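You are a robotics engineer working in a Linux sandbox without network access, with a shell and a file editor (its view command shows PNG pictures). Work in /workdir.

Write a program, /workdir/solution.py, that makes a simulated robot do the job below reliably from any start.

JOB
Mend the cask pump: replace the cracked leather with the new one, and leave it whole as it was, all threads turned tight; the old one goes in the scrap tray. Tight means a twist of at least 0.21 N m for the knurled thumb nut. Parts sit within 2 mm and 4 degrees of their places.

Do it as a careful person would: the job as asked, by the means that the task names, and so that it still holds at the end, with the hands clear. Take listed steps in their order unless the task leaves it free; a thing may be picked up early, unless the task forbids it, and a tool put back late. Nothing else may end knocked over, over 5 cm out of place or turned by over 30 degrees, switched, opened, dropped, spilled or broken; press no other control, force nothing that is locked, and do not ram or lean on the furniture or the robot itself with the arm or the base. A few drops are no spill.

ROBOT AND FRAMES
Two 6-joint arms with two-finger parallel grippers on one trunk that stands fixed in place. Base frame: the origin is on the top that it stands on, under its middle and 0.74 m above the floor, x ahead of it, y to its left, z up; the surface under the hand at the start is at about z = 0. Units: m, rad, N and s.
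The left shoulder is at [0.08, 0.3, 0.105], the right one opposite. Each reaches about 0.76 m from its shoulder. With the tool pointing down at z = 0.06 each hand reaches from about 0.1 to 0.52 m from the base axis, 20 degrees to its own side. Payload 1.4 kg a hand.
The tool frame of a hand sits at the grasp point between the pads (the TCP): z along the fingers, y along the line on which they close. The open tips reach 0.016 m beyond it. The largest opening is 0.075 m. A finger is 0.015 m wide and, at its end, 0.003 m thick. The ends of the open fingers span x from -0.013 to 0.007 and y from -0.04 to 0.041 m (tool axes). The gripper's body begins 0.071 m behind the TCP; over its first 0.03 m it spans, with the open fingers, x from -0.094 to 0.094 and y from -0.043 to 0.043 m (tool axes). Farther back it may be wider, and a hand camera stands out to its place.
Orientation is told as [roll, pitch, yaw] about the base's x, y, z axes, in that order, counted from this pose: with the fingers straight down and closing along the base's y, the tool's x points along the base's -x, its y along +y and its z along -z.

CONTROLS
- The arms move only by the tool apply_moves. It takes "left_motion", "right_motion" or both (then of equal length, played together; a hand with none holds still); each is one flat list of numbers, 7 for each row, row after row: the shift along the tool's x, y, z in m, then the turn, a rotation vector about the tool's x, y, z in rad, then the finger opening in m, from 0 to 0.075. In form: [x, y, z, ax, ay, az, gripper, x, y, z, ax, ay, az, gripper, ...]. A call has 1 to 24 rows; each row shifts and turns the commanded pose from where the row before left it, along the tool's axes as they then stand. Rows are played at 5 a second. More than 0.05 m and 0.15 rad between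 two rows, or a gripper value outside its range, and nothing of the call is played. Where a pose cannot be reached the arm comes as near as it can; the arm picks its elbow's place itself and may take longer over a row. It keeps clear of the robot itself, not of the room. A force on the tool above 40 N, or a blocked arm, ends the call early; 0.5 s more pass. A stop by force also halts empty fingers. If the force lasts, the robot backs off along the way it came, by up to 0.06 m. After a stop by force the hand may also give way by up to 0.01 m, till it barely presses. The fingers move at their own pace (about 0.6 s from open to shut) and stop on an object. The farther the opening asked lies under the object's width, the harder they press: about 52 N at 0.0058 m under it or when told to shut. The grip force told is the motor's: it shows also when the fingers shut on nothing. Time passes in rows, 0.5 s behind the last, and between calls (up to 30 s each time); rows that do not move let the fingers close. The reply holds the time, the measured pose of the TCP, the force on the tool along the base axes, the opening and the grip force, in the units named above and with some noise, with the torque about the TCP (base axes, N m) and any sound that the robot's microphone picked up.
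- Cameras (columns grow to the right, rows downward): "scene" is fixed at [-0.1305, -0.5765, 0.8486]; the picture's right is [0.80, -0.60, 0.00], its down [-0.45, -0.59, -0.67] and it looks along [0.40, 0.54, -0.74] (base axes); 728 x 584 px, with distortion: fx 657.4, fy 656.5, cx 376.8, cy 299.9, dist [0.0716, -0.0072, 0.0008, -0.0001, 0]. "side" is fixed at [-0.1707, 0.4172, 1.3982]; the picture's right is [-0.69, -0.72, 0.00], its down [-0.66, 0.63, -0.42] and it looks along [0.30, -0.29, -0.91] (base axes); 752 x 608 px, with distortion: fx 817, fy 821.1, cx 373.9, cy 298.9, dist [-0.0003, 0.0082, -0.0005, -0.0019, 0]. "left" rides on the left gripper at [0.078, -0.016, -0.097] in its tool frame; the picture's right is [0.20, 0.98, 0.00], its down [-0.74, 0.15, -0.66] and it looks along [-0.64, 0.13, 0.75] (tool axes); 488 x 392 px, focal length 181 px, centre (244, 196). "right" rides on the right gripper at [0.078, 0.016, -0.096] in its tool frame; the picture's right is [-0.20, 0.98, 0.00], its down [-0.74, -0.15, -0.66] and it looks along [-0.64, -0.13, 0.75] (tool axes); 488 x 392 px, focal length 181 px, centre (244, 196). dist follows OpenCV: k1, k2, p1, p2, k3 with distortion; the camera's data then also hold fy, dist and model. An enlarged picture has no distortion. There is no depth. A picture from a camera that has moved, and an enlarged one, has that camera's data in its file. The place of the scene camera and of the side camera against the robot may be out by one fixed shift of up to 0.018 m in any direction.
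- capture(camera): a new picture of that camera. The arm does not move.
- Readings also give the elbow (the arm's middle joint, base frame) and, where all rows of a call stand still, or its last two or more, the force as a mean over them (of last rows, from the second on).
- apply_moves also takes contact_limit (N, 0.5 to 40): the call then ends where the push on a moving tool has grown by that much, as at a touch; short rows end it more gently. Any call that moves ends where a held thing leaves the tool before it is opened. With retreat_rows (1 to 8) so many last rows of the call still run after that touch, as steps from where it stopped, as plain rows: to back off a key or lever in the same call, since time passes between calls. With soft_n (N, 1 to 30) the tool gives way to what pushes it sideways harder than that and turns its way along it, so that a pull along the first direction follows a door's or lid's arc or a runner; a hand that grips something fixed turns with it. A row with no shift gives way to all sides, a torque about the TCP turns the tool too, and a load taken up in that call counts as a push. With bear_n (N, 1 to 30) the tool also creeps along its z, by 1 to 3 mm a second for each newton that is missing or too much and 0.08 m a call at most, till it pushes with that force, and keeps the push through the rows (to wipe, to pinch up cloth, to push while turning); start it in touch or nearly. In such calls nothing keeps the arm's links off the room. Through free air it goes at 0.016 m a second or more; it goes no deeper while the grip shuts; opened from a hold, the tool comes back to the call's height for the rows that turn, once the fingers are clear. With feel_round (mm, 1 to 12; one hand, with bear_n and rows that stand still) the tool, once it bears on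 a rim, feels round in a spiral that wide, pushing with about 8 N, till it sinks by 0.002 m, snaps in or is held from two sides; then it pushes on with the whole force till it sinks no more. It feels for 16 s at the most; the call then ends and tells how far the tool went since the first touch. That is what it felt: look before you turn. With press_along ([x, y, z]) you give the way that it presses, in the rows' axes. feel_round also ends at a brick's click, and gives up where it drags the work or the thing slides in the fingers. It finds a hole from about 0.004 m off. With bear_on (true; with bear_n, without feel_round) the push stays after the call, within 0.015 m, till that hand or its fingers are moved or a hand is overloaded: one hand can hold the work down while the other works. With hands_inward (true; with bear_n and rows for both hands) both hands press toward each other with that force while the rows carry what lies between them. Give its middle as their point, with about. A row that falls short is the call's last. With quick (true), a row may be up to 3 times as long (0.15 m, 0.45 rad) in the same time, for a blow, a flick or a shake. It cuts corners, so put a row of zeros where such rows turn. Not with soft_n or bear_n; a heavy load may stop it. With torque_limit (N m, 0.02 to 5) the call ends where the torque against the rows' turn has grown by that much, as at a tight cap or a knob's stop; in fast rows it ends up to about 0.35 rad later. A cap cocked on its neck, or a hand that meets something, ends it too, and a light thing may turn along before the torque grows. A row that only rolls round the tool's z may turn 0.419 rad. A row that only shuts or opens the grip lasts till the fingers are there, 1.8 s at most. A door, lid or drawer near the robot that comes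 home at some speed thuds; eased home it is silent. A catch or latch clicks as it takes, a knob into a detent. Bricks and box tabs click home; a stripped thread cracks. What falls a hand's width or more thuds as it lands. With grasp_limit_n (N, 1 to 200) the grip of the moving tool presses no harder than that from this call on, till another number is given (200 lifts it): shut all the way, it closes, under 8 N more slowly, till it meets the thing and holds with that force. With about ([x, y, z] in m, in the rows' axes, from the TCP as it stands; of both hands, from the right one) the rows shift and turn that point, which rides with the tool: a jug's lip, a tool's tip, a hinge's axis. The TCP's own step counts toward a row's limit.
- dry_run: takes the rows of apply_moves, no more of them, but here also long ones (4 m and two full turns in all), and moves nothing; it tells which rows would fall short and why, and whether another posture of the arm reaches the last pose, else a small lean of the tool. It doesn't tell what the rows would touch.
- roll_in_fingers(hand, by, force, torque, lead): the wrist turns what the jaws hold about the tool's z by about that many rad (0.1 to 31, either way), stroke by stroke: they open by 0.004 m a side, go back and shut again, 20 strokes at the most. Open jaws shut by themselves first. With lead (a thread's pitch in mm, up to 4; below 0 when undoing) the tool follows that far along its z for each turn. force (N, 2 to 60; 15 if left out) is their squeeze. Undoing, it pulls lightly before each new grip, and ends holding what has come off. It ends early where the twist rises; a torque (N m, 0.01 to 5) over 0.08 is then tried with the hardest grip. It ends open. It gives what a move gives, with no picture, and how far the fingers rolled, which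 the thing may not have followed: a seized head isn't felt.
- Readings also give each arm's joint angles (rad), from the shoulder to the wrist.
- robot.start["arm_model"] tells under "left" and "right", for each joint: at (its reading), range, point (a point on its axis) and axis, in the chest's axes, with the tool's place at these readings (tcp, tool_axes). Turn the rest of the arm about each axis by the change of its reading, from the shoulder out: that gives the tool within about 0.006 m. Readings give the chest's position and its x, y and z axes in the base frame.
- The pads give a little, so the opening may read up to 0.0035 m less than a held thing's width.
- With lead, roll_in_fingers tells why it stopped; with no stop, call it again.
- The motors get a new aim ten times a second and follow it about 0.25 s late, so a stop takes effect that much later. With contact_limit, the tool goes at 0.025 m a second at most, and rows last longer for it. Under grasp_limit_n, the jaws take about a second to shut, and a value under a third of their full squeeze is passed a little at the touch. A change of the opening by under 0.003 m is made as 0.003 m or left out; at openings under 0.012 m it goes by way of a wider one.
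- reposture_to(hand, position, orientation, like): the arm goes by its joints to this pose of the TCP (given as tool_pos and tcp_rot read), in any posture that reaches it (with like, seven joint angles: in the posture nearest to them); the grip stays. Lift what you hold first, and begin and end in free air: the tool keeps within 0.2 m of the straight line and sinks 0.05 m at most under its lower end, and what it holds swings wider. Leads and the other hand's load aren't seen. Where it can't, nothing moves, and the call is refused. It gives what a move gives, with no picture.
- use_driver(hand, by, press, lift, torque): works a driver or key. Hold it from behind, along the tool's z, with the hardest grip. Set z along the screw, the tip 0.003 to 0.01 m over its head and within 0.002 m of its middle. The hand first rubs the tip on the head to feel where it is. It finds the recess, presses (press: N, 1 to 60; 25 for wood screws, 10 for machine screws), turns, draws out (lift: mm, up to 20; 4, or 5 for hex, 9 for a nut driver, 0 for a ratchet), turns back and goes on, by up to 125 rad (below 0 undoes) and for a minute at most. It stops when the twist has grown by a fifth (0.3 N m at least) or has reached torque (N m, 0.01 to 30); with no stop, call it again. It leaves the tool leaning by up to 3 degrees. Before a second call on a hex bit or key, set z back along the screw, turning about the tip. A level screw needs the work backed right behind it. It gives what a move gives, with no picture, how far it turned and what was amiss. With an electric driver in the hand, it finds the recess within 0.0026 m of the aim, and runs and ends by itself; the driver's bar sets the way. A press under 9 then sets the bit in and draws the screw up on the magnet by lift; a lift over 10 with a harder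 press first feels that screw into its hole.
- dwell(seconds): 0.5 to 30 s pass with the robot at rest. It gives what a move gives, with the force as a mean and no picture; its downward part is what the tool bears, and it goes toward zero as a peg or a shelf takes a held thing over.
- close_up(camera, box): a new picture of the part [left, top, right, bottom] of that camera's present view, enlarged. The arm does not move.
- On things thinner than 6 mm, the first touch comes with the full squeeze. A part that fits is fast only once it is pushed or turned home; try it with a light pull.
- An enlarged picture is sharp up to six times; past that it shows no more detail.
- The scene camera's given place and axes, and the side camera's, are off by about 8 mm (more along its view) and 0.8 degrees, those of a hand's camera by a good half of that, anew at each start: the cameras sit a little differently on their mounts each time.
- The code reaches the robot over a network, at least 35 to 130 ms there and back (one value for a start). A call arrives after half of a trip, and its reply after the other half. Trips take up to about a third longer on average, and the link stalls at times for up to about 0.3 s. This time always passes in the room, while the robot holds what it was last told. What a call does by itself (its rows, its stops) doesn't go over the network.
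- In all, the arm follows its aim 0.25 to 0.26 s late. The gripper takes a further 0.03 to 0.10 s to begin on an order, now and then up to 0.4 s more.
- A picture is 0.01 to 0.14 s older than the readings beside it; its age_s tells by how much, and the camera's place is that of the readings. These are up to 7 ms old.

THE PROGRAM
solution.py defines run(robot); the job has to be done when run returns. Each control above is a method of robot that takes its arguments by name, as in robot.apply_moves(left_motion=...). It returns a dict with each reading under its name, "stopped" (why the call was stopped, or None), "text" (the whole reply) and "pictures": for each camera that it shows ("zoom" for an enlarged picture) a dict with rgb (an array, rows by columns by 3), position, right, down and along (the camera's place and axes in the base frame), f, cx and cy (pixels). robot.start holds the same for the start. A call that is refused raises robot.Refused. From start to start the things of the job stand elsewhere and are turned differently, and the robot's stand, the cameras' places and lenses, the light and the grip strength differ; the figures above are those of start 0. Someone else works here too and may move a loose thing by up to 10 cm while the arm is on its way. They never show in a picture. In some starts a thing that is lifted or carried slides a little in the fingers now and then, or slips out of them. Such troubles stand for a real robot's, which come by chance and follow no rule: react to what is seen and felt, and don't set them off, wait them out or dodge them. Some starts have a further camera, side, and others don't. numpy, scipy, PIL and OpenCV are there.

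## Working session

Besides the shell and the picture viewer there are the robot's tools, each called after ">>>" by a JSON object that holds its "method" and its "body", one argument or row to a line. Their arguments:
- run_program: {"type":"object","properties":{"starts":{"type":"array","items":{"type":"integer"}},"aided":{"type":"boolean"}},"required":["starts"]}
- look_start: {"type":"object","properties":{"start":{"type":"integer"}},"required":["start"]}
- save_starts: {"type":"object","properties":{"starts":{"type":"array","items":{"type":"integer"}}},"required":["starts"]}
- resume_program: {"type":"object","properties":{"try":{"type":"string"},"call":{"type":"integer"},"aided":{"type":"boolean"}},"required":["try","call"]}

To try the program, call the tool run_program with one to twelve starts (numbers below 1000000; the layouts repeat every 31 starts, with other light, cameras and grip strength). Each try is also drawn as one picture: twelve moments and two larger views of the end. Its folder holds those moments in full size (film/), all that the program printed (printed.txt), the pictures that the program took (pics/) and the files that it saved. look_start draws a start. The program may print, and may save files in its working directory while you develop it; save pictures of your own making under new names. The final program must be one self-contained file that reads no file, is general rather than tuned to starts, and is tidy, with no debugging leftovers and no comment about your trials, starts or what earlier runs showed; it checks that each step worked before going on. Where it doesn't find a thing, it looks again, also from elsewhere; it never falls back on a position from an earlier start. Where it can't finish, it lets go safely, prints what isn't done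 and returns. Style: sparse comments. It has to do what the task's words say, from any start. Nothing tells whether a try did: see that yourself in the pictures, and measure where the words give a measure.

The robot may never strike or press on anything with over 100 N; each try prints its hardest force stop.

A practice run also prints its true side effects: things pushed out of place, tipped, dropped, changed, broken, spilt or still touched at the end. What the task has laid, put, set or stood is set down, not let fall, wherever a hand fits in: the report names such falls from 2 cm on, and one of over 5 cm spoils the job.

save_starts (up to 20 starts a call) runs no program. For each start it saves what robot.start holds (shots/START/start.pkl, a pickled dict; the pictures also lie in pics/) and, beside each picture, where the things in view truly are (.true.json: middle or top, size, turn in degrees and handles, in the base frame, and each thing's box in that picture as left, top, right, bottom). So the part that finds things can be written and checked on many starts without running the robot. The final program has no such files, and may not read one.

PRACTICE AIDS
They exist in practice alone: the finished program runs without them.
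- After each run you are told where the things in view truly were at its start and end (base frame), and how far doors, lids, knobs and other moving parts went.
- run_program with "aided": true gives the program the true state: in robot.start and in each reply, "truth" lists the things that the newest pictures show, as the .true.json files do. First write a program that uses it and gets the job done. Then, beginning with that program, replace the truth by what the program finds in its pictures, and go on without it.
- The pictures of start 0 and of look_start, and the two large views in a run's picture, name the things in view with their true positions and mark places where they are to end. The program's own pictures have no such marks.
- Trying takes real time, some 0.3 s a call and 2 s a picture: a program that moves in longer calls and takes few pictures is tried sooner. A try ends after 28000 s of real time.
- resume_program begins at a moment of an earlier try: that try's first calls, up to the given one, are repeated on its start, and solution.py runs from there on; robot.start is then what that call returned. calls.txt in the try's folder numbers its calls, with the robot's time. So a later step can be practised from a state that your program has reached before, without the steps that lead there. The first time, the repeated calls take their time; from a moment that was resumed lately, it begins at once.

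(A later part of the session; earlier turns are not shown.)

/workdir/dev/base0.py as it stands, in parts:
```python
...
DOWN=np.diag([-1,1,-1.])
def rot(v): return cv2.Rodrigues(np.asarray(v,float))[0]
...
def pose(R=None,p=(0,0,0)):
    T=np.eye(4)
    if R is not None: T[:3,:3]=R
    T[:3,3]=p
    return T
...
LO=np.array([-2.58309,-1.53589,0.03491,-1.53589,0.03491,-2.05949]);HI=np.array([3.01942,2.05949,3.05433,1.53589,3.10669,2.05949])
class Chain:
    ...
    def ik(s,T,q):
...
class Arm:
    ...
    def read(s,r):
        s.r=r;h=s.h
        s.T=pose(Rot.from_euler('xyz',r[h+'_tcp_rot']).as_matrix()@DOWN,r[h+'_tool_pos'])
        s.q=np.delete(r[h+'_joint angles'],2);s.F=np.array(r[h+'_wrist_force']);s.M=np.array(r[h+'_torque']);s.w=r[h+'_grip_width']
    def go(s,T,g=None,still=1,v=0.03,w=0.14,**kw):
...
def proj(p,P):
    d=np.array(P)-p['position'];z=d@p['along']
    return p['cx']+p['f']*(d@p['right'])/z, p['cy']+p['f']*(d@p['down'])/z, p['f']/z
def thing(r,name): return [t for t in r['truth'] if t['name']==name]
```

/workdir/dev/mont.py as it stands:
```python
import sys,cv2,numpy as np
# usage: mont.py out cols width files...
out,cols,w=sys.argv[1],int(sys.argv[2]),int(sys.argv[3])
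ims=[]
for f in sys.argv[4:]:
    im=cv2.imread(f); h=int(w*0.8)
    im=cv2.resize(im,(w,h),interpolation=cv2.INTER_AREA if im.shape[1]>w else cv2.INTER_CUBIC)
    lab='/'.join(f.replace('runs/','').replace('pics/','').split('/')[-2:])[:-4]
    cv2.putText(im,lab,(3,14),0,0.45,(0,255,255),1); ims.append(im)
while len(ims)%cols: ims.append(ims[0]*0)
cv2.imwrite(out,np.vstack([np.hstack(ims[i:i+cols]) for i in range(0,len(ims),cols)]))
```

```bash
cd /workdir; cat >> dev/base0.py <<'E'
def tool(p,az,tilt): return pose(rot([0,0,np.radians(az)])@rot([0,-np.radians(tilt),0])@DOWN,p)
def zoomat(robot,cam,p,c,r):
    u,v,s=proj(p,c);h,w=p['rgb'].shape[:2]
    hh=min(r*s,h/2);ww=hh*w/h
    u=np.clip(u,ww,w-ww);v=np.clip(v,hh,h-hh)
    return robot.close_up(camera=cam,box=[int(round(x)) for x in (u-ww,v-hh,u+ww,v+hh)])['pictures']['zoom']
E
cat dev/base0.py > solution.py; cat >> solution.py <<'E'
def run(robot):
    log=[]
    n=thing(robot.start,'knurled thumb nut');C=(np.array(n[0]['centre'])+n[1]['centre'])/2;C[2]=0
    for cam in ('scene','side'):
        for c,r in (([0,0,0.1],0.15),([0,0,0.06],0.08),([0,0,0.18],0.07)):
            log.append(dict(cam=cam,pic=zoomat(robot,cam,robot.start['pictures'][cam],C+c,r)))
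    plans={'right':[([0,-0.17,0.13],40,10),([0,-0.14,0.13],30,10),([0,-0.14,0.13],60,20),([0,-0.12,0.11],90,30),([0,-0.12,0.11],60,30),([-0.02,-0.12,0.11],30,30),([-0.02,-0.13,0.11],5,30),([-0.02,-0.12,0.11],30,30),([-0.02,-0.12,0.10],60,50),([0,-0.12,0.10],85,50),([0,-0.12,0.18],85,50),([-0.03,-0.12,0.22],60,35),([0.05,-0.3,0.15],10,20)],
      'left':[([0.0,0.24,0.14],0,5),([-0.02,0.16,0.13],-20,10),([-0.01,0.14,0.13],-50,10),([-0.01,0.13,0.12],-70,20),([-0.02,0.13,0.11],-50,25),([-0.02,0.13,0.11],-20,25),([-0.04,0.12,0.2],-30,35),([-0.09,0.06,0.23],-30,35),([-0.09,0.0,0.23],-10,35),([-0.04,0.12,0.2],-30,35)]}
    for h in plans:
        a=Arm(robot,h)
        p=a.T[:3,3]-[0.02,0,0]
        a.read(robot.reposture_to(hand=h,position=list(p),orientation=[0,0,0]));a.cmd=pose(DOWN,p)
        for d,az,ti in plans[h]:
            T=tool(C+d,az,ti);q=a.ch.ik(T,a.q)
            if q is None or (q<LO).any() or (q>HI).any(): print('skip',d,az,ti,q);continue
            a.go(T)
            p=robot.capture(camera=h)['pictures'][h]
            z=zoomat(robot,h,p,C+[0,0,0.06],0.1)
            log.append(dict(cam=h,pic=p,zoom=z,T=a.T,cmd=T,q=a.q,F=a.F,M=a.M,w=a.w))
            print(h,d,az,ti,q,np.round((q-a.q)*1000))
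    pickle.dump((C,log),open('log.pkl','wb'))
E
```

```text
(no output)
```

>>> {"method": "run_program", "body": {
  "starts": [30,15],
  "aided": true
}}

```text
start 30: the program ran to its end; ended at 41 s after 77 calls; force stops 0; side effects: none; picture: runs/006_start30/film.png
truly, at the start (base frame, m): new leather middle [0.241, 0.186, 0.01], turned -173.0 degrees; pump barrel middle [0.289, 0.05, 0.151], turned -90.0 degrees; knurled thumb nut middle [0.307, 0.114, 0.089], turned -90.0 degrees; knurled thumb nut middle [0.307, -0.014, 0.089], turned -90.0 degrees; scrap top [0.267, -0.22, 0.004], turned -90.0 degrees; scrap tray middle [0.267, -0.22, 0.011], turned -90.0 degrees; leaflet middle [0.586, 0.397, 0.133], turned -96.0 degrees
truly, at the end (base frame, m): new leather middle [0.241, 0.186, 0.01], turned -173.0 degrees; pump barrel middle [0.289, 0.05, 0.151], turned -90.0 degrees; knurled thumb nut middle [0.307, 0.114, 0.089], turned -90.0 degrees; knurled thumb nut middle [0.307, -0.014, 0.089], turned -90.0 degrees; scrap top [0.267, -0.22, 0.004], turned -90.0 degrees; scrap tray middle [0.267, -0.22, 0.011], turned -90.0 degrees; leaflet middle [0.586, 0.397, 0.133], turned -96.0 degrees
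2. -19.  10. -12.   7. -19.]
right [0, -0.14, 0.13] 30 10 [0.6969 0.2051 1.5628 1.2017 1.6007 0.1707] [  6.  17. -18.   1.  13.  23.]
right [0, -0.14, 0.13] 60 20 [ 0.6878  0.0513  1.7489  1.013   1.4502 -0.3394] [ -0. -19.  12. -13.  -9. -18.]
right [0, -0.12, 0.11] 90 30 [ 0.6427  0.0499  1.8513  0.9073  1.159  -0.8579] [-11.  -9.  17. -15. -23. -25.]
right [0, -0.12, 0.11] 60 30 [ 0.705  -0.0429  1.9641  0.7223  1.4022 -0.2993] [  9. -19.  14. -15.  16.  22.]
right [-0.02, -0.12, 0.11] 30 30 [ 0.8346 -0.1005  2.0179  0.7216  1.7244  0.2715] [  6. -20.  18.   8.  14.  26.]
right [-0.02, -0.13, 0.11] 5 30 [ 0.8704 -0.0627  1.9688  0.8471  1.9313  0.7115] [  6.  12. -21.  18.  15.  21.]
right [-0.02, -0.12, 0.11] 30 30 [ 0.8346 -0.1005  2.0179  0.7216  1.7244  0.2715] [ -8. -16.  13. -15. -16. -18.]
right [-0.02, -0.12, 0.1] 60 50 [ 0.6823 -0.3507  2.4136  0.2397  1.2939 -0.2408] [-11. -12.  18. -27. -27. -21.]
right [0, -0.12, 0.1] 85 50 [ 0.5034 -0.1238  2.1943  0.4852  0.8812 -0.7643] [ -5.  10. -23.  22. -18. -22.]
right [0, -0.12, 0.18] 85 50 [ 0.5034 -0.1541  1.9     0.8097  0.8812 -0.7643] [ -3. -16. -16.  23.  -9. -10.]
right [-0.03, -0.12, 0.22] 60 35 [ 0.7616 -0.1618  1.6612  1.0507  1.4085 -0.2361] [  5.  14. -20.  26.  12.  19.]
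right [0.05, -0.3, 0.15] 10 20 [ 0.1664 -0.0414  1.7647  1.0692  1.568  -0.0077] [-2. 11.  7.  6. 11. 16.]
left [0.0, 0.24, 0.14] 0 5 [ 0.0362 -0.0067  1.7612  1.2998  1.5739  0.036 ] [ 12. -12.  17. -11.  14.  15.]
left [-0.02, 0.16, 0.13] -20 10 [ 0.3759 -0.1     1.8848  1.1824  1.5755  0.0264] [  4. -20.  17. -22.  13.  16.]
left [-0.01, 0.14, 0.13] -50 10 [ 0.4569 -0.0361  1.8247  1.1931  1.5006 -0.4101] [ 10.  15. -20. -10. -14. -24.]
left [-0.01, 0.13, 0.12] -70 20 [ 0.427  -0.1366  1.9615  1.0671  1.3242 -0.7637] [ -9. -18.  18. -20. -20. -24.]
left [-0.02, 0.13, 0.11] -50 25 [ 0.4362 -0.2758  2.1326  0.885   1.3912 -0.4   ] [  0. -11.  16. -23.  17.  28.]
left [-0.02, 0.13, 0.11] -20 25 [ 0.5046 -0.2931  2.1485  0.8544  1.6363  0.1412] [ 15. -10.  13. -15.  25.  29.]
left [-0.04, 0.12, 0.2] -30 35 [ 0.5727 -0.4567  1.9443  1.0437  1.5989  0.0402] [ 11.  -7. -16.  16.  -3. -16.]
left [-0.09, 0.06, 0.23] -30 35 [ 0.9883 -0.3771  1.7642  1.1952  1.8308  0.3897] [  4.   7. -20.  19.  23.  20.]
left [-0.09, 0.0, 0.23] -10 35 [ 1.1807 -0.0812  1.5162  1.3481  2.0766  0.9126] [  6.   3. -15.  16.  23.  23.]
left [-0.04, 0.12, 0.2] -30 35 [ 0.5727 -0.4567  1.9443  1.0437  1.5989  0.0402] [-13.  -5.  12. -19. -28. -30.]

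start 15: the program ran to its end; ended at 42 s after 77 calls; force stops 0; side effects: none; picture: runs/006_start15/film.png
truly, at the start (base frame, m): new leather middle [0.215, 0.193, 0.01], turned -82.0 degrees; pump barrel middle [0.289, 0.05, 0.151], turned -90.0 degrees; knurled thumb nut middle [0.307, 0.114, 0.089], turned -90.0 degrees; knurled thumb nut middle [0.307, -0.014, 0.089], turned -90.0 degrees; scrap top [0.267, -0.22, 0.004], turned -90.0 degrees; leaflet middle [0.522, 0.403, 0.133], turned -94.0 degrees; scrap tray middle [0.267, -0.22, 0.011], turned -90.0 degrees
truly, at the end (base frame, m): new leather middle [0.215, 0.193, 0.01], turned -82.0 degrees; pump barrel middle [0.289, 0.05, 0.151], turned -90.0 degrees; knurled thumb nut middle [0.307, 0.114, 0.089], turned -90.0 degrees; knurled thumb nut middle [0.307, -0.014, 0.089], turned -90.0 degrees; scrap top [0.267, -0.22, 0.004], turned -90.0 degrees; scrap tray middle [0.267, -0.22, 0.011], turned -90.0 degrees; leaflet middle [0.522, 0.403, 0.133], turned -94.0 degrees
5. -19.  10. -16.   2. -13.]
right [0, -0.14, 0.13] 30 10 [0.6969 0.2051 1.5628 1.2017 1.6007 0.1707] [  6.  20. -22.   1.  11.  17.]
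right [0, -0.14, 0.13] 60 20 [ 0.6878  0.0513  1.7489  1.013   1.4502 -0.3394] [ -0. -19.  16. -18. -13. -20.]
right [0, -0.12, 0.11] 90 30 [ 0.6427  0.0499  1.8513  0.9073  1.159  -0.8579] [ -8.  -8.  17. -16. -17. -20.]
right [0, -0.12, 0.11] 60 30 [ 0.705  -0.0429  1.9641  0.7223  1.4022 -0.2993] [ 10. -20.  14. -16.  16.  22.]
right [-0.02, -0.12, 0.11] 30 30 [ 0.8346 -0.1005  2.0179  0.7216  1.7244  0.2715] [ 11. -18.  14.  -1.  17.  21.]
right [-0.02, -0.13, 0.11] 5 30 [ 0.8704 -0.0627  1.9688  0.8471  1.9313  0.7115] [ 10.  12. -22.  16.  15.  21.]
right [-0.02, -0.12, 0.11] 30 30 [ 0.8346 -0.1005  2.0179  0.7216  1.7244  0.2715] [-11. -18.  14. -16. -14. -23.]
right [-0.02, -0.12, 0.1] 60 50 [ 0.6823 -0.3507  2.4136  0.2397  1.2939 -0.2408] [ -9. -19.  25. -31. -18. -18.]
right [0, -0.12, 0.1] 85 50 [ 0.5034 -0.1238  2.1943  0.4852  0.8812 -0.7643] [-12.  17. -24.  28. -25. -29.]
right [0, -0.12, 0.18] 85 50 [ 0.5034 -0.1541  1.9     0.8097  0.8812 -0.7643] [-10. -11. -23.  32. -18. -19.]
right [-0.03, -0.12, 0.22] 60 35 [ 0.7616 -0.1618  1.6612  1.0507  1.4085 -0.2361] [  6.   7. -25.  25.  12.  19.]
right [0.05, -0.3, 0.15] 10 20 [ 0.1664 -0.0414  1.7647  1.0692  1.568  -0.0077] [-9. 13. -3. 11. 11. 16.]
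left [0.0, 0.24, 0.14] 0 5 [ 0.0362 -0.0067  1.7612  1.2998  1.5739  0.036 ] [  6.  -9.  12. -11.   8.  10.]
left [-0.02, 0.16, 0.13] -20 10 [ 0.3759 -0.1     1.8848  1.1824  1.5755  0.0264] [  4. -13.  12. -15.   9.  -4.]
left [-0.01, 0.14, 0.13] -50 10 [ 0.4569 -0.0361  1.8247  1.1931  1.5006 -0.4101] [  8.  13. -18.   1. -14. -23.]
left [-0.01, 0.13, 0.12] -70 20 [ 0.427  -0.1366  1.9615  1.0671  1.3242 -0.7637] [ -8. -18.  14. -15. -18. -20.]
left [-0.02, 0.13, 0.11] -50 25 [ 0.4362 -0.2758  2.1326  0.885   1.3912 -0.4   ] [  0. -16.  16. -19.  12.  21.]
left [-0.02, 0.13, 0.11] -20 25 [ 0.5046 -0.2931  2.1485  0.8544  1.6363  0.1412] [ 11. -12.  13. -12.  18.  21.]
left [-0.04, 0.12, 0.2] -30 35 [ 0.5727 -0.4567  1.9443  1.0437  1.5989  0.0402] [  9.  -5. -19.  16. -12. -14.]
left [-0.09, 0.06, 0.23] -30 35 [ 0.9883 -0.3771  1.7642  1.1952  1.8308  0.3897] [  9.   7. -21.  19.  21.  23.]
left [-0.09, 0.0, 0.23] -10 35 [ 1.1807 -0.0812  1.5162  1.3481  2.0766  0.9126] [  8.  10. -25.  22.  19.  26.]
left [-0.04, 0.12, 0.2] -30 35 [ 0.5727 -0.4567  1.9443  1.0437  1.5989  0.0402] [ -3. -10.  12. -15. -19. -25.]
```

```bash
cd /workdir; ls runs; python3 dev/mont.py dev/m.png 5 400 $(ls runs/006_start30/pics/*_{right,left}.png | grep -v /000 | head -25)
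```

```text
003_start0
003_start12
004_start13
005_start13
006_start15
006_start30
```

View /workdir/dev/m.png

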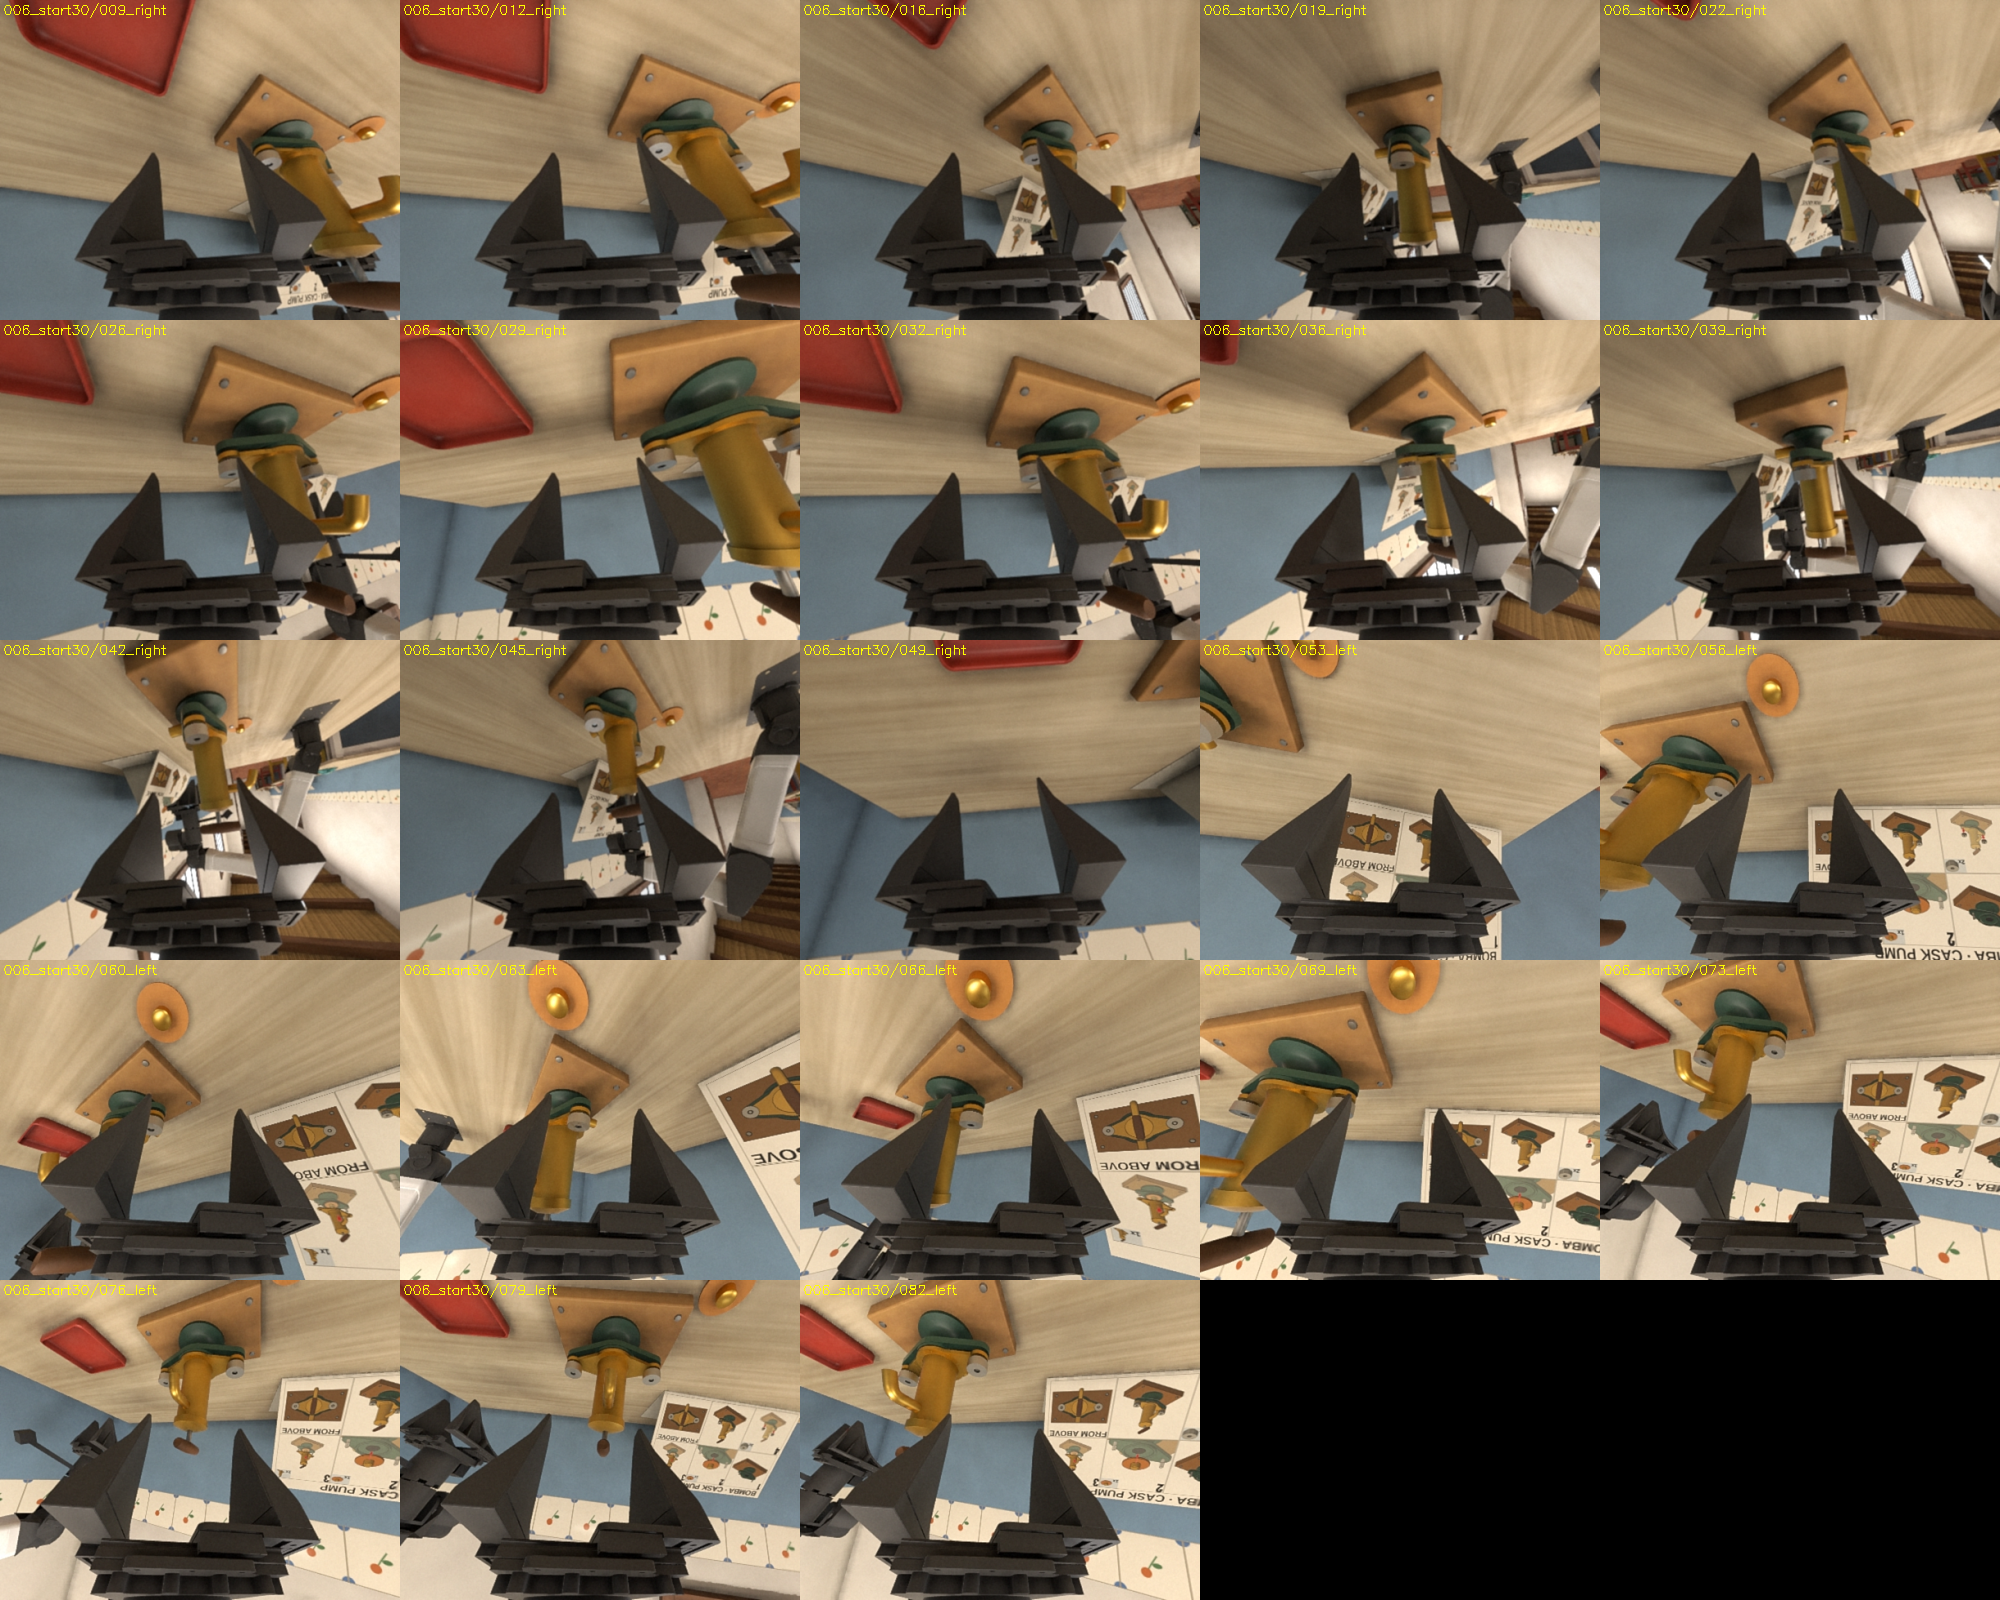

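```bash
cd /workdir; R=runs/006_start30/pics; python3 - <<'E'
import cv2
R='runs/006_start30/pics/'
for n in ('027','037','040','080'):
    cv2.imwrite(f'dev/t{n}.png',cv2.imread(R+n+'_zoom.png')[::-1,::-1])
E
python3 dev/mont.py dev/m.png 3 660 dev/t027.png dev/t037.png dev/t040.png dev/t080.png $R/002_zoom.png $R/004_zoom.png
```

```text
(no output)
```

View /workdir/dev/m.png

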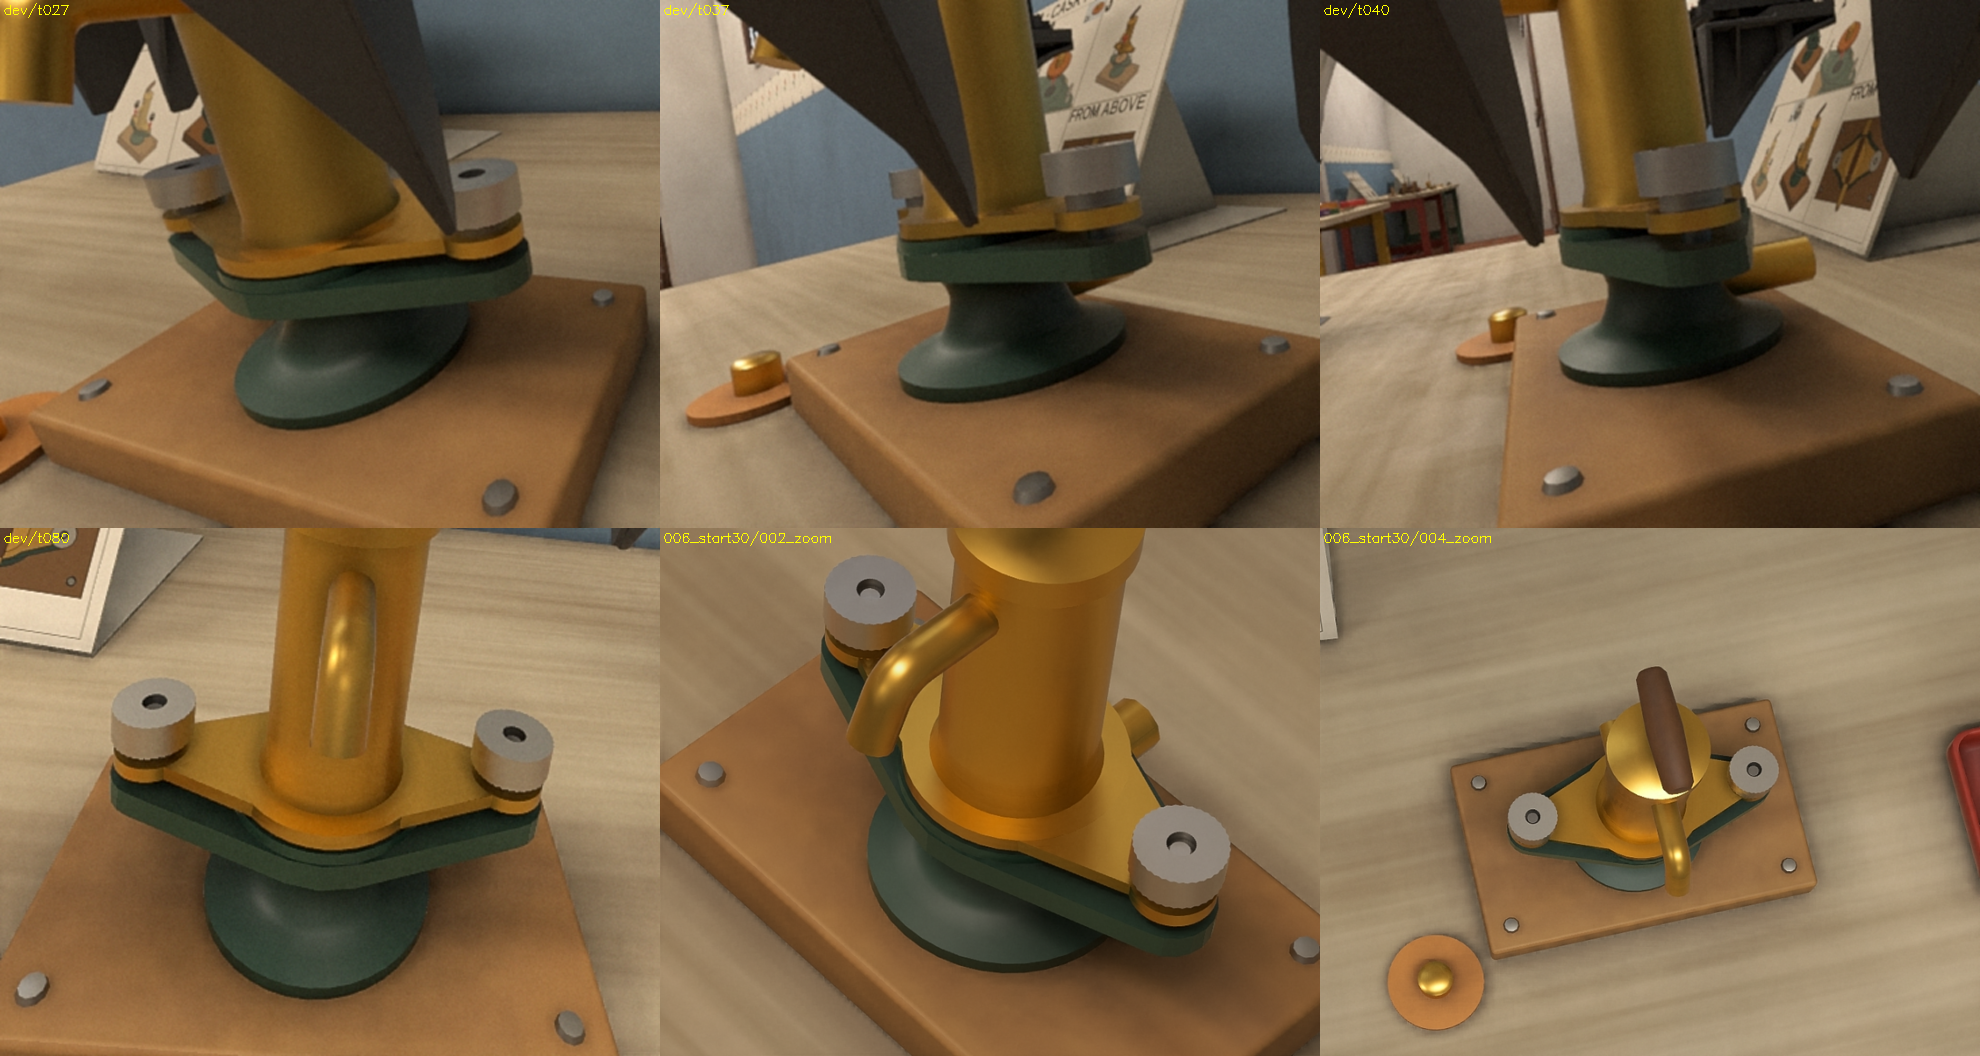

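```bash
cd /workdir; cat dev/base0.py > solution.py; cat >> solution.py <<'E'
def run(robot):
    log=[]
    for h in ('right','left'):
        a=Arm(robot,h)
        p=a.T[:3,3]-[0.04,0,0]
        a.read(robot.reposture_to(hand=h,position=list(p),orientation=[0,0,0]));a.cmd=pose(DOWN,p)
        if h=='left': a.go(tool([0.22,0.47,0.12],60,0))
        else: a.go(tool([0.28,-0.27,0.12],20,0))
        for g in (0.075,0.045,0.015):
            a.go(a.cmd,g,still=3)
            z=robot.close_up(camera=h,box=[84,110,404,366])['pictures']['zoom']
            z2=robot.close_up(camera=h,box=[164,140,324,268])['pictures']['zoom']
            log.append(dict(cam=h,pic=z,zoom=z2,T=a.T,q=a.q,w=a.w))
    pickle.dump(log,open('log.pkl','wb'))
E
```

```text
(no output)
```

>>> {"method": "run_program", "body": {
  "starts": [19,50,81,112,22,53,84,115,8,39,70,101],
  "aided": true
}}

```text
start 19: the program ran to its end; ended at 17 s after 22 calls; force stops 0; side effects: none; picture: runs/007_start19/film.png
truly, at the start (base frame, m): new leather middle [0.205, -0.079, 0.01], turned 108.0 degrees; pump barrel middle [0.289, -0.05, 0.151], turned -90.0 degrees; knurled thumb nut middle [0.307, 0.014, 0.089], turned -90.0 degrees; knurled thumb nut middle [0.307, -0.114, 0.089], turned -90.0 degrees; scrap top [0.267, -0.32, 0.004], turned -90.0 degrees; scrap tray middle [0.267, -0.32, 0.011], turned -90.0 degrees; leaflet middle [0.518, 0.138, 0.133], turned -90.0 degrees
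truly, at the end (base frame, m): new leather middle [0.205, -0.079, 0.01], turned 108.0 degrees; pump barrel middle [0.289, -0.05, 0.151], turned -90.0 degrees; knurled thumb nut middle [0.307, 0.014, 0.089], turned -90.0 degrees; knurled thumb nut middle [0.307, -0.114, 0.089], turned -90.0 degrees; scrap top [0.267, -0.32, 0.004], turned -90.0 degrees; scrap tray middle [0.267, -0.32, 0.011], turned -90.0 degrees

start 50: the program ran to its end; ended at 17 s after 22 calls; force stops 0; side effects: none; picture: runs/007_start50/film.png
truly, at the start (base frame, m): new leather middle [0.205, -0.079, 0.01], turned 108.0 degrees; pump barrel middle [0.289, -0.05, 0.151], turned -90.0 degrees; knurled thumb nut middle [0.307, 0.014, 0.089], turned -90.0 degrees; knurled thumb nut middle [0.307, -0.114, 0.089], turned -90.0 degrees; scrap top [0.267, -0.32, 0.004], turned -90.0 degrees; scrap tray middle [0.267, -0.32, 0.011], turned -90.0 degrees; leaflet middle [0.518, 0.138, 0.133], turned -90.0 degrees
truly, at the end (base frame, m): new leather middle [0.205, -0.079, 0.01], turned 108.0 degrees; pump barrel middle [0.289, -0.05, 0.151], turned -90.0 degrees; knurled thumb nut middle [0.307, 0.014, 0.089], turned -90.0 degrees; knurled thumb nut middle [0.307, -0.114, 0.089], turned -90.0 degrees; scrap top [0.267, -0.32, 0.004], turned -90.0 degrees; scrap tray middle [0.267, -0.32, 0.011], turned -90.0 degrees

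start 81: the program ran to its end; ended at 16 s after 22 calls; force stops 0; side effects: none; picture: runs/007_start81/film.png
truly, at the start (base frame, m): new leather middle [0.205, -0.079, 0.01], turned 108.0 degrees; pump barrel middle [0.289, -0.05, 0.151], turned -90.0 degrees; knurled thumb nut middle [0.307, 0.014, 0.089], turned -90.0 degrees; knurled thumb nut middle [0.307, -0.114, 0.089], turned -90.0 degrees; scrap top [0.267, -0.32, 0.004], turned -90.0 degrees; scrap tray middle [0.267, -0.32, 0.011], turned -90.0 degrees; leaflet middle [0.518, 0.138, 0.133], turned -90.0 degrees
truly, at the end (base frame, m): new leather middle [0.205, -0.079, 0.01], turned 108.0 degrees; pump barrel middle [0.289, -0.05, 0.151], turned -90.0 degrees; knurled thumb nut middle [0.307, 0.014, 0.089], turned -90.0 degrees; knurled thumb nut middle [0.307, -0.114, 0.089], turned -90.0 degrees; scrap top [0.267, -0.32, 0.004], turned -90.0 degrees; scrap tray middle [0.267, -0.32, 0.011], turned -90.0 degrees

start 112: the program ran to its end; ended at 15 s after 22 calls; force stops 0; side effects: none; picture: runs/007_start112/film.png
truly, at the start (base frame, m): new leather middle [0.205, -0.079, 0.01], turned 108.0 degrees; pump barrel middle [0.289, -0.05, 0.151], turned -90.0 degrees; knurled thumb nut middle [0.307, 0.014, 0.089], turned -90.0 degrees; knurled thumb nut middle [0.307, -0.114, 0.089], turned -90.0 degrees; scrap top [0.267, -0.32, 0.004], turned -90.0 degrees; scrap tray middle [0.267, -0.32, 0.011], turned -90.0 degrees; leaflet middle [0.518, 0.138, 0.133], turned -90.0 degrees
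truly, at the end (base frame, m): new leather middle [0.205, -0.079, 0.01], turned 108.0 degrees; pump barrel middle [0.289, -0.05, 0.151], turned -90.0 degrees; knurled thumb nut middle [0.307, 0.014, 0.089], turned -90.0 degrees; knurled thumb nut middle [0.307, -0.114, 0.089], turned -90.0 degrees; scrap top [0.267, -0.32, 0.004], turned -90.0 degrees; scrap tray middle [0.267, -0.32, 0.011], turned -90.0 degrees

start 22: the program ran to its end; ended at 17 s after 22 calls; force stops 0; side effects: none; picture: runs/007_start22/film.png
truly, at the start (base frame, m): new leather middle [0.174, 0.226, 0.01], turned -1.0 degrees; pump barrel middle [0.289, -0.05, 0.151], turned -90.0 degrees; knurled thumb nut middle [0.307, 0.014, 0.089], turned -90.0 degrees; knurled thumb nut middle [0.307, -0.114, 0.089], turned -90.0 degrees; scrap top [0.267, -0.32, 0.004], turned -90.0 degrees; scrap tray middle [0.267, -0.32, 0.011], turned -90.0 degrees; leaflet middle [0.572, 0.147, 0.133], turned -103.0 degrees
truly, at the end (base frame, m): new leather middle [0.174, 0.226, 0.01], turned -1.0 degrees; pump barrel middle [0.289, -0.05, 0.151], turned -90.0 degrees; knurled thumb nut middle [0.307, 0.014, 0.089], turned -90.0 degrees; knurled thumb nut middle [0.307, -0.114, 0.089], turned -90.0 degrees; scrap top [0.267, -0.32, 0.004], turned -90.0 degrees; scrap tray middle [0.267, -0.32, 0.011], turned -90.0 degrees

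start 53: the program ran to its end; ended at 16 s after 22 calls; force stops 0; side effects: none; picture: runs/007_start53/film.png
truly, at the start (base frame, m): new leather middle [0.174, 0.226, 0.01], turned -1.0 degrees; pump barrel middle [0.289, -0.05, 0.151], turned -90.0 degrees; knurled thumb nut middle [0.307, 0.014, 0.089], turned -90.0 degrees; knurled thumb nut middle [0.307, -0.114, 0.089], turned -90.0 degrees; scrap top [0.267, -0.32, 0.004], turned -90.0 degrees; scrap tray middle [0.267, -0.32, 0.011], turned -90.0 degrees; leaflet middle [0.572, 0.147, 0.133], turned -103.0 degrees
truly, at the end (base frame, m): new leather middle [0.174, 0.226, 0.01], turned -1.0 degrees; pump barrel middle [0.289, -0.05, 0.151], turned -90.0 degrees; knurled thumb nut middle [0.307, 0.014, 0.089], turned -90.0 degrees; knurled thumb nut middle [0.307, -0.114, 0.089], turned -90.0 degrees; scrap top [0.267, -0.32, 0.004], turned -90.0 degrees; scrap tray middle [0.267, -0.32, 0.011], turned -90.0 degrees

start 84: the program ran to its end; ended at 16 s after 22 calls; force stops 0; side effects: none; picture: runs/007_start84/film.png
truly, at the start (base frame, m): new leather middle [0.174, 0.226, 0.01], turned -1.0 degrees; pump barrel middle [0.289, -0.05, 0.151], turned -90.0 degrees; knurled thumb nut middle [0.307, 0.014, 0.089], turned -90.0 degrees; knurled thumb nut middle [0.307, -0.114, 0.089], turned -90.0 degrees; scrap top [0.267, -0.32, 0.004], turned -90.0 degrees; scrap tray middle [0.267, -0.32, 0.011], turned -90.0 degrees; leaflet middle [0.572, 0.147, 0.133], turned -103.0 degrees
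truly, at the end (base frame, m): new leather middle [0.174, 0.226, 0.01], turned -1.0 degrees; pump barrel middle [0.289, -0.05, 0.151], turned -90.0 degrees; knurled thumb nut middle [0.307, 0.014, 0.089], turned -90.0 degrees; knurled thumb nut middle [0.307, -0.114, 0.089], turned -90.0 degrees; scrap top [0.267, -0.32, 0.004], turned -90.0 degrees; scrap tray middle [0.267, -0.32, 0.011], turned -90.0 degrees

start 115: the program ran to its end; ended at 17 s after 22 calls; force stops 0; side effects: none; picture: runs/007_start115/film.png
truly, at the start (base frame, m): new leather middle [0.174, 0.226, 0.01], turned -1.0 degrees; pump barrel middle [0.289, -0.05, 0.151], turned -90.0 degrees; knurled thumb nut middle [0.307, 0.014, 0.089], turned -90.0 degrees; knurled thumb nut middle [0.307, -0.114, 0.089], turned -90.0 degrees; scrap top [0.267, -0.32, 0.004], turned -90.0 degrees; scrap tray middle [0.267, -0.32, 0.011], turned -90.0 degrees; leaflet middle [0.572, 0.147, 0.133], turned -103.0 degrees
truly, at the end (base frame, m): new leather middle [0.174, 0.226, 0.01], turned -1.0 degrees; pump barrel middle [0.289, -0.05, 0.151], turned -90.0 degrees; knurled thumb nut middle [0.307, 0.014, 0.089], turned -90.0 degrees; knurled thumb nut middle [0.307, -0.114, 0.089], turned -90.0 degrees; scrap top [0.267, -0.32, 0.004], turned -90.0 degrees; scrap tray middle [0.267, -0.32, 0.011], turned -90.0 degrees

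start 8: the program ran to its end; ended at 17 s after 22 calls; force stops 0; side effects: none; picture: runs/007_start8/film.png
truly, at the start (base frame, m): new leather middle [0.229, 0.171, 0.01], turned -118.0 degrees; pump barrel middle [0.289, 0.0, 0.151], turned -90.0 degrees; knurled thumb nut middle [0.307, 0.064, 0.089], turned -90.0 degrees; knurled thumb nut middle [0.307, -0.064, 0.089], turned -90.0 degrees; scrap top [0.267, -0.27, 0.004], turned -90.0 degrees; leaflet middle [0.553, 0.204, 0.133], turned -104.0 degrees; scrap tray middle [0.267, -0.27, 0.011], turned -90.0 degrees
truly, at the end (base frame, m): new leather middle [0.229, 0.171, 0.01], turned -118.0 degrees; pump barrel middle [0.289, 0.0, 0.151], turned -90.0 degrees; knurled thumb nut middle [0.307, 0.064, 0.089], turned -90.0 degrees; knurled thumb nut middle [0.307, -0.064, 0.089], turned -90.0 degrees; scrap top [0.267, -0.27, 0.004], turned -90.0 degrees; scrap tray middle [0.267, -0.27, 0.011], turned -90.0 degrees; leaflet middle [0.553, 0.204, 0.133], turned -104.0 degrees

start 39: the program ran to its end; ended at 15 s after 22 calls; force stops 0; side effects: none; picture: runs/007_start39/film.png
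truly, at the start (base frame, m): new leather middle [0.229, 0.171, 0.01], turned -118.0 degrees; pump barrel middle [0.289, 0.0, 0.151], turned -90.0 degrees; knurled thumb nut middle [0.307, 0.064, 0.089], turned -90.0 degrees; knurled thumb nut middle [0.307, -0.064, 0.089], turned -90.0 degrees; scrap top [0.267, -0.27, 0.004], turned -90.0 degrees; leaflet middle [0.553, 0.204, 0.133], turned -104.0 degrees; scrap tray middle [0.267, -0.27, 0.011], turned -90.0 degrees
truly, at the end (base frame, m): new leather middle [0.229, 0.171, 0.01], turned -118.0 degrees; pump barrel middle [0.289, 0.0, 0.151], turned -90.0 degrees; knurled thumb nut middle [0.307, 0.064, 0.089], turned -90.0 degrees; knurled thumb nut middle [0.307, -0.064, 0.089], turned -90.0 degrees; scrap top [0.267, -0.27, 0.004], turned -90.0 degrees; scrap tray middle [0.267, -0.27, 0.011], turned -90.0 degrees; leaflet middle [0.553, 0.204, 0.133], turned -104.0 degrees

start 70: the program ran to its end; ended at 16 s after 22 calls; force stops 0; side effects: none; picture: runs/007_start70/film.png
truly, at the start (base frame, m): new leather middle [0.229, 0.171, 0.01], turned -118.0 degrees; pump barrel middle [0.289, 0.0, 0.151], turned -90.0 degrees; knurled thumb nut middle [0.307, 0.064, 0.089], turned -90.0 degrees; knurled thumb nut middle [0.307, -0.064, 0.089], turned -90.0 degrees; scrap top [0.267, -0.27, 0.004], turned -90.0 degrees; leaflet middle [0.553, 0.204, 0.133], turned -104.0 degrees; scrap tray middle [0.267, -0.27, 0.011], turned -90.0 degrees
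truly, at the end (base frame, m): new leather middle [0.229, 0.171, 0.01], turned -118.0 degrees; pump barrel middle [0.289, 0.0, 0.151], turned -90.0 degrees; knurled thumb nut middle [0.307, 0.064, 0.089], turned -90.0 degrees; knurled thumb nut middle [0.307, -0.064, 0.089], turned -90.0 degrees; scrap top [0.267, -0.27, 0.004], turned -90.0 degrees; scrap tray middle [0.267, -0.27, 0.011], turned -90.0 degrees; leaflet middle [0.553, 0.204, 0.133], turned -104.0 degrees

start 101: the program ran to its end; ended at 16 s after 22 calls; force stops 0; side effects: none; picture: runs/007_start101/film.png
truly, at the start (base frame, m): new leather middle [0.229, 0.171, 0.01], turned -118.0 degrees; pump barrel middle [0.289, 0.0, 0.151], turned -90.0 degrees; knurled thumb nut middle [0.307, 0.064, 0.089], turned -90.0 degrees; knurled thumb nut middle [0.307, -0.064, 0.089], turned -90.0 degrees; scrap top [0.267, -0.27, 0.004], turned -90.0 degrees; leaflet middle [0.553, 0.204, 0.133], turned -104.0 degrees; scrap tray middle [0.267, -0.27, 0.011], turned -90.0 degrees
truly, at the end (base frame, m): new leather middle [0.229, 0.171, 0.01], turned -118.0 degrees; pump barrel middle [0.289, 0.0, 0.151], turned -90.0 degrees; knurled thumb nut middle [0.307, 0.064, 0.089], turned -90.0 degrees; knurled thumb nut middle [0.307, -0.064, 0.089], turned -90.0 degrees; scrap top [0.267, -0.27, 0.004], turned -90.0 degrees; scrap tray middle [0.267, -0.27, 0.011], turned -90.0 degrees; leaflet middle [0.553, 0.204, 0.133], turned -104.0 degrees
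```

```bash
cd /workdir; ls runs/007*/pics/000_side.png | wc -l; python3 dev/mont.py dev/m.png 2 976 $(ls runs/007_start50/pics/*_zoom.png | sed -n '1p;2p;5p;7p')
```

```text
12
```

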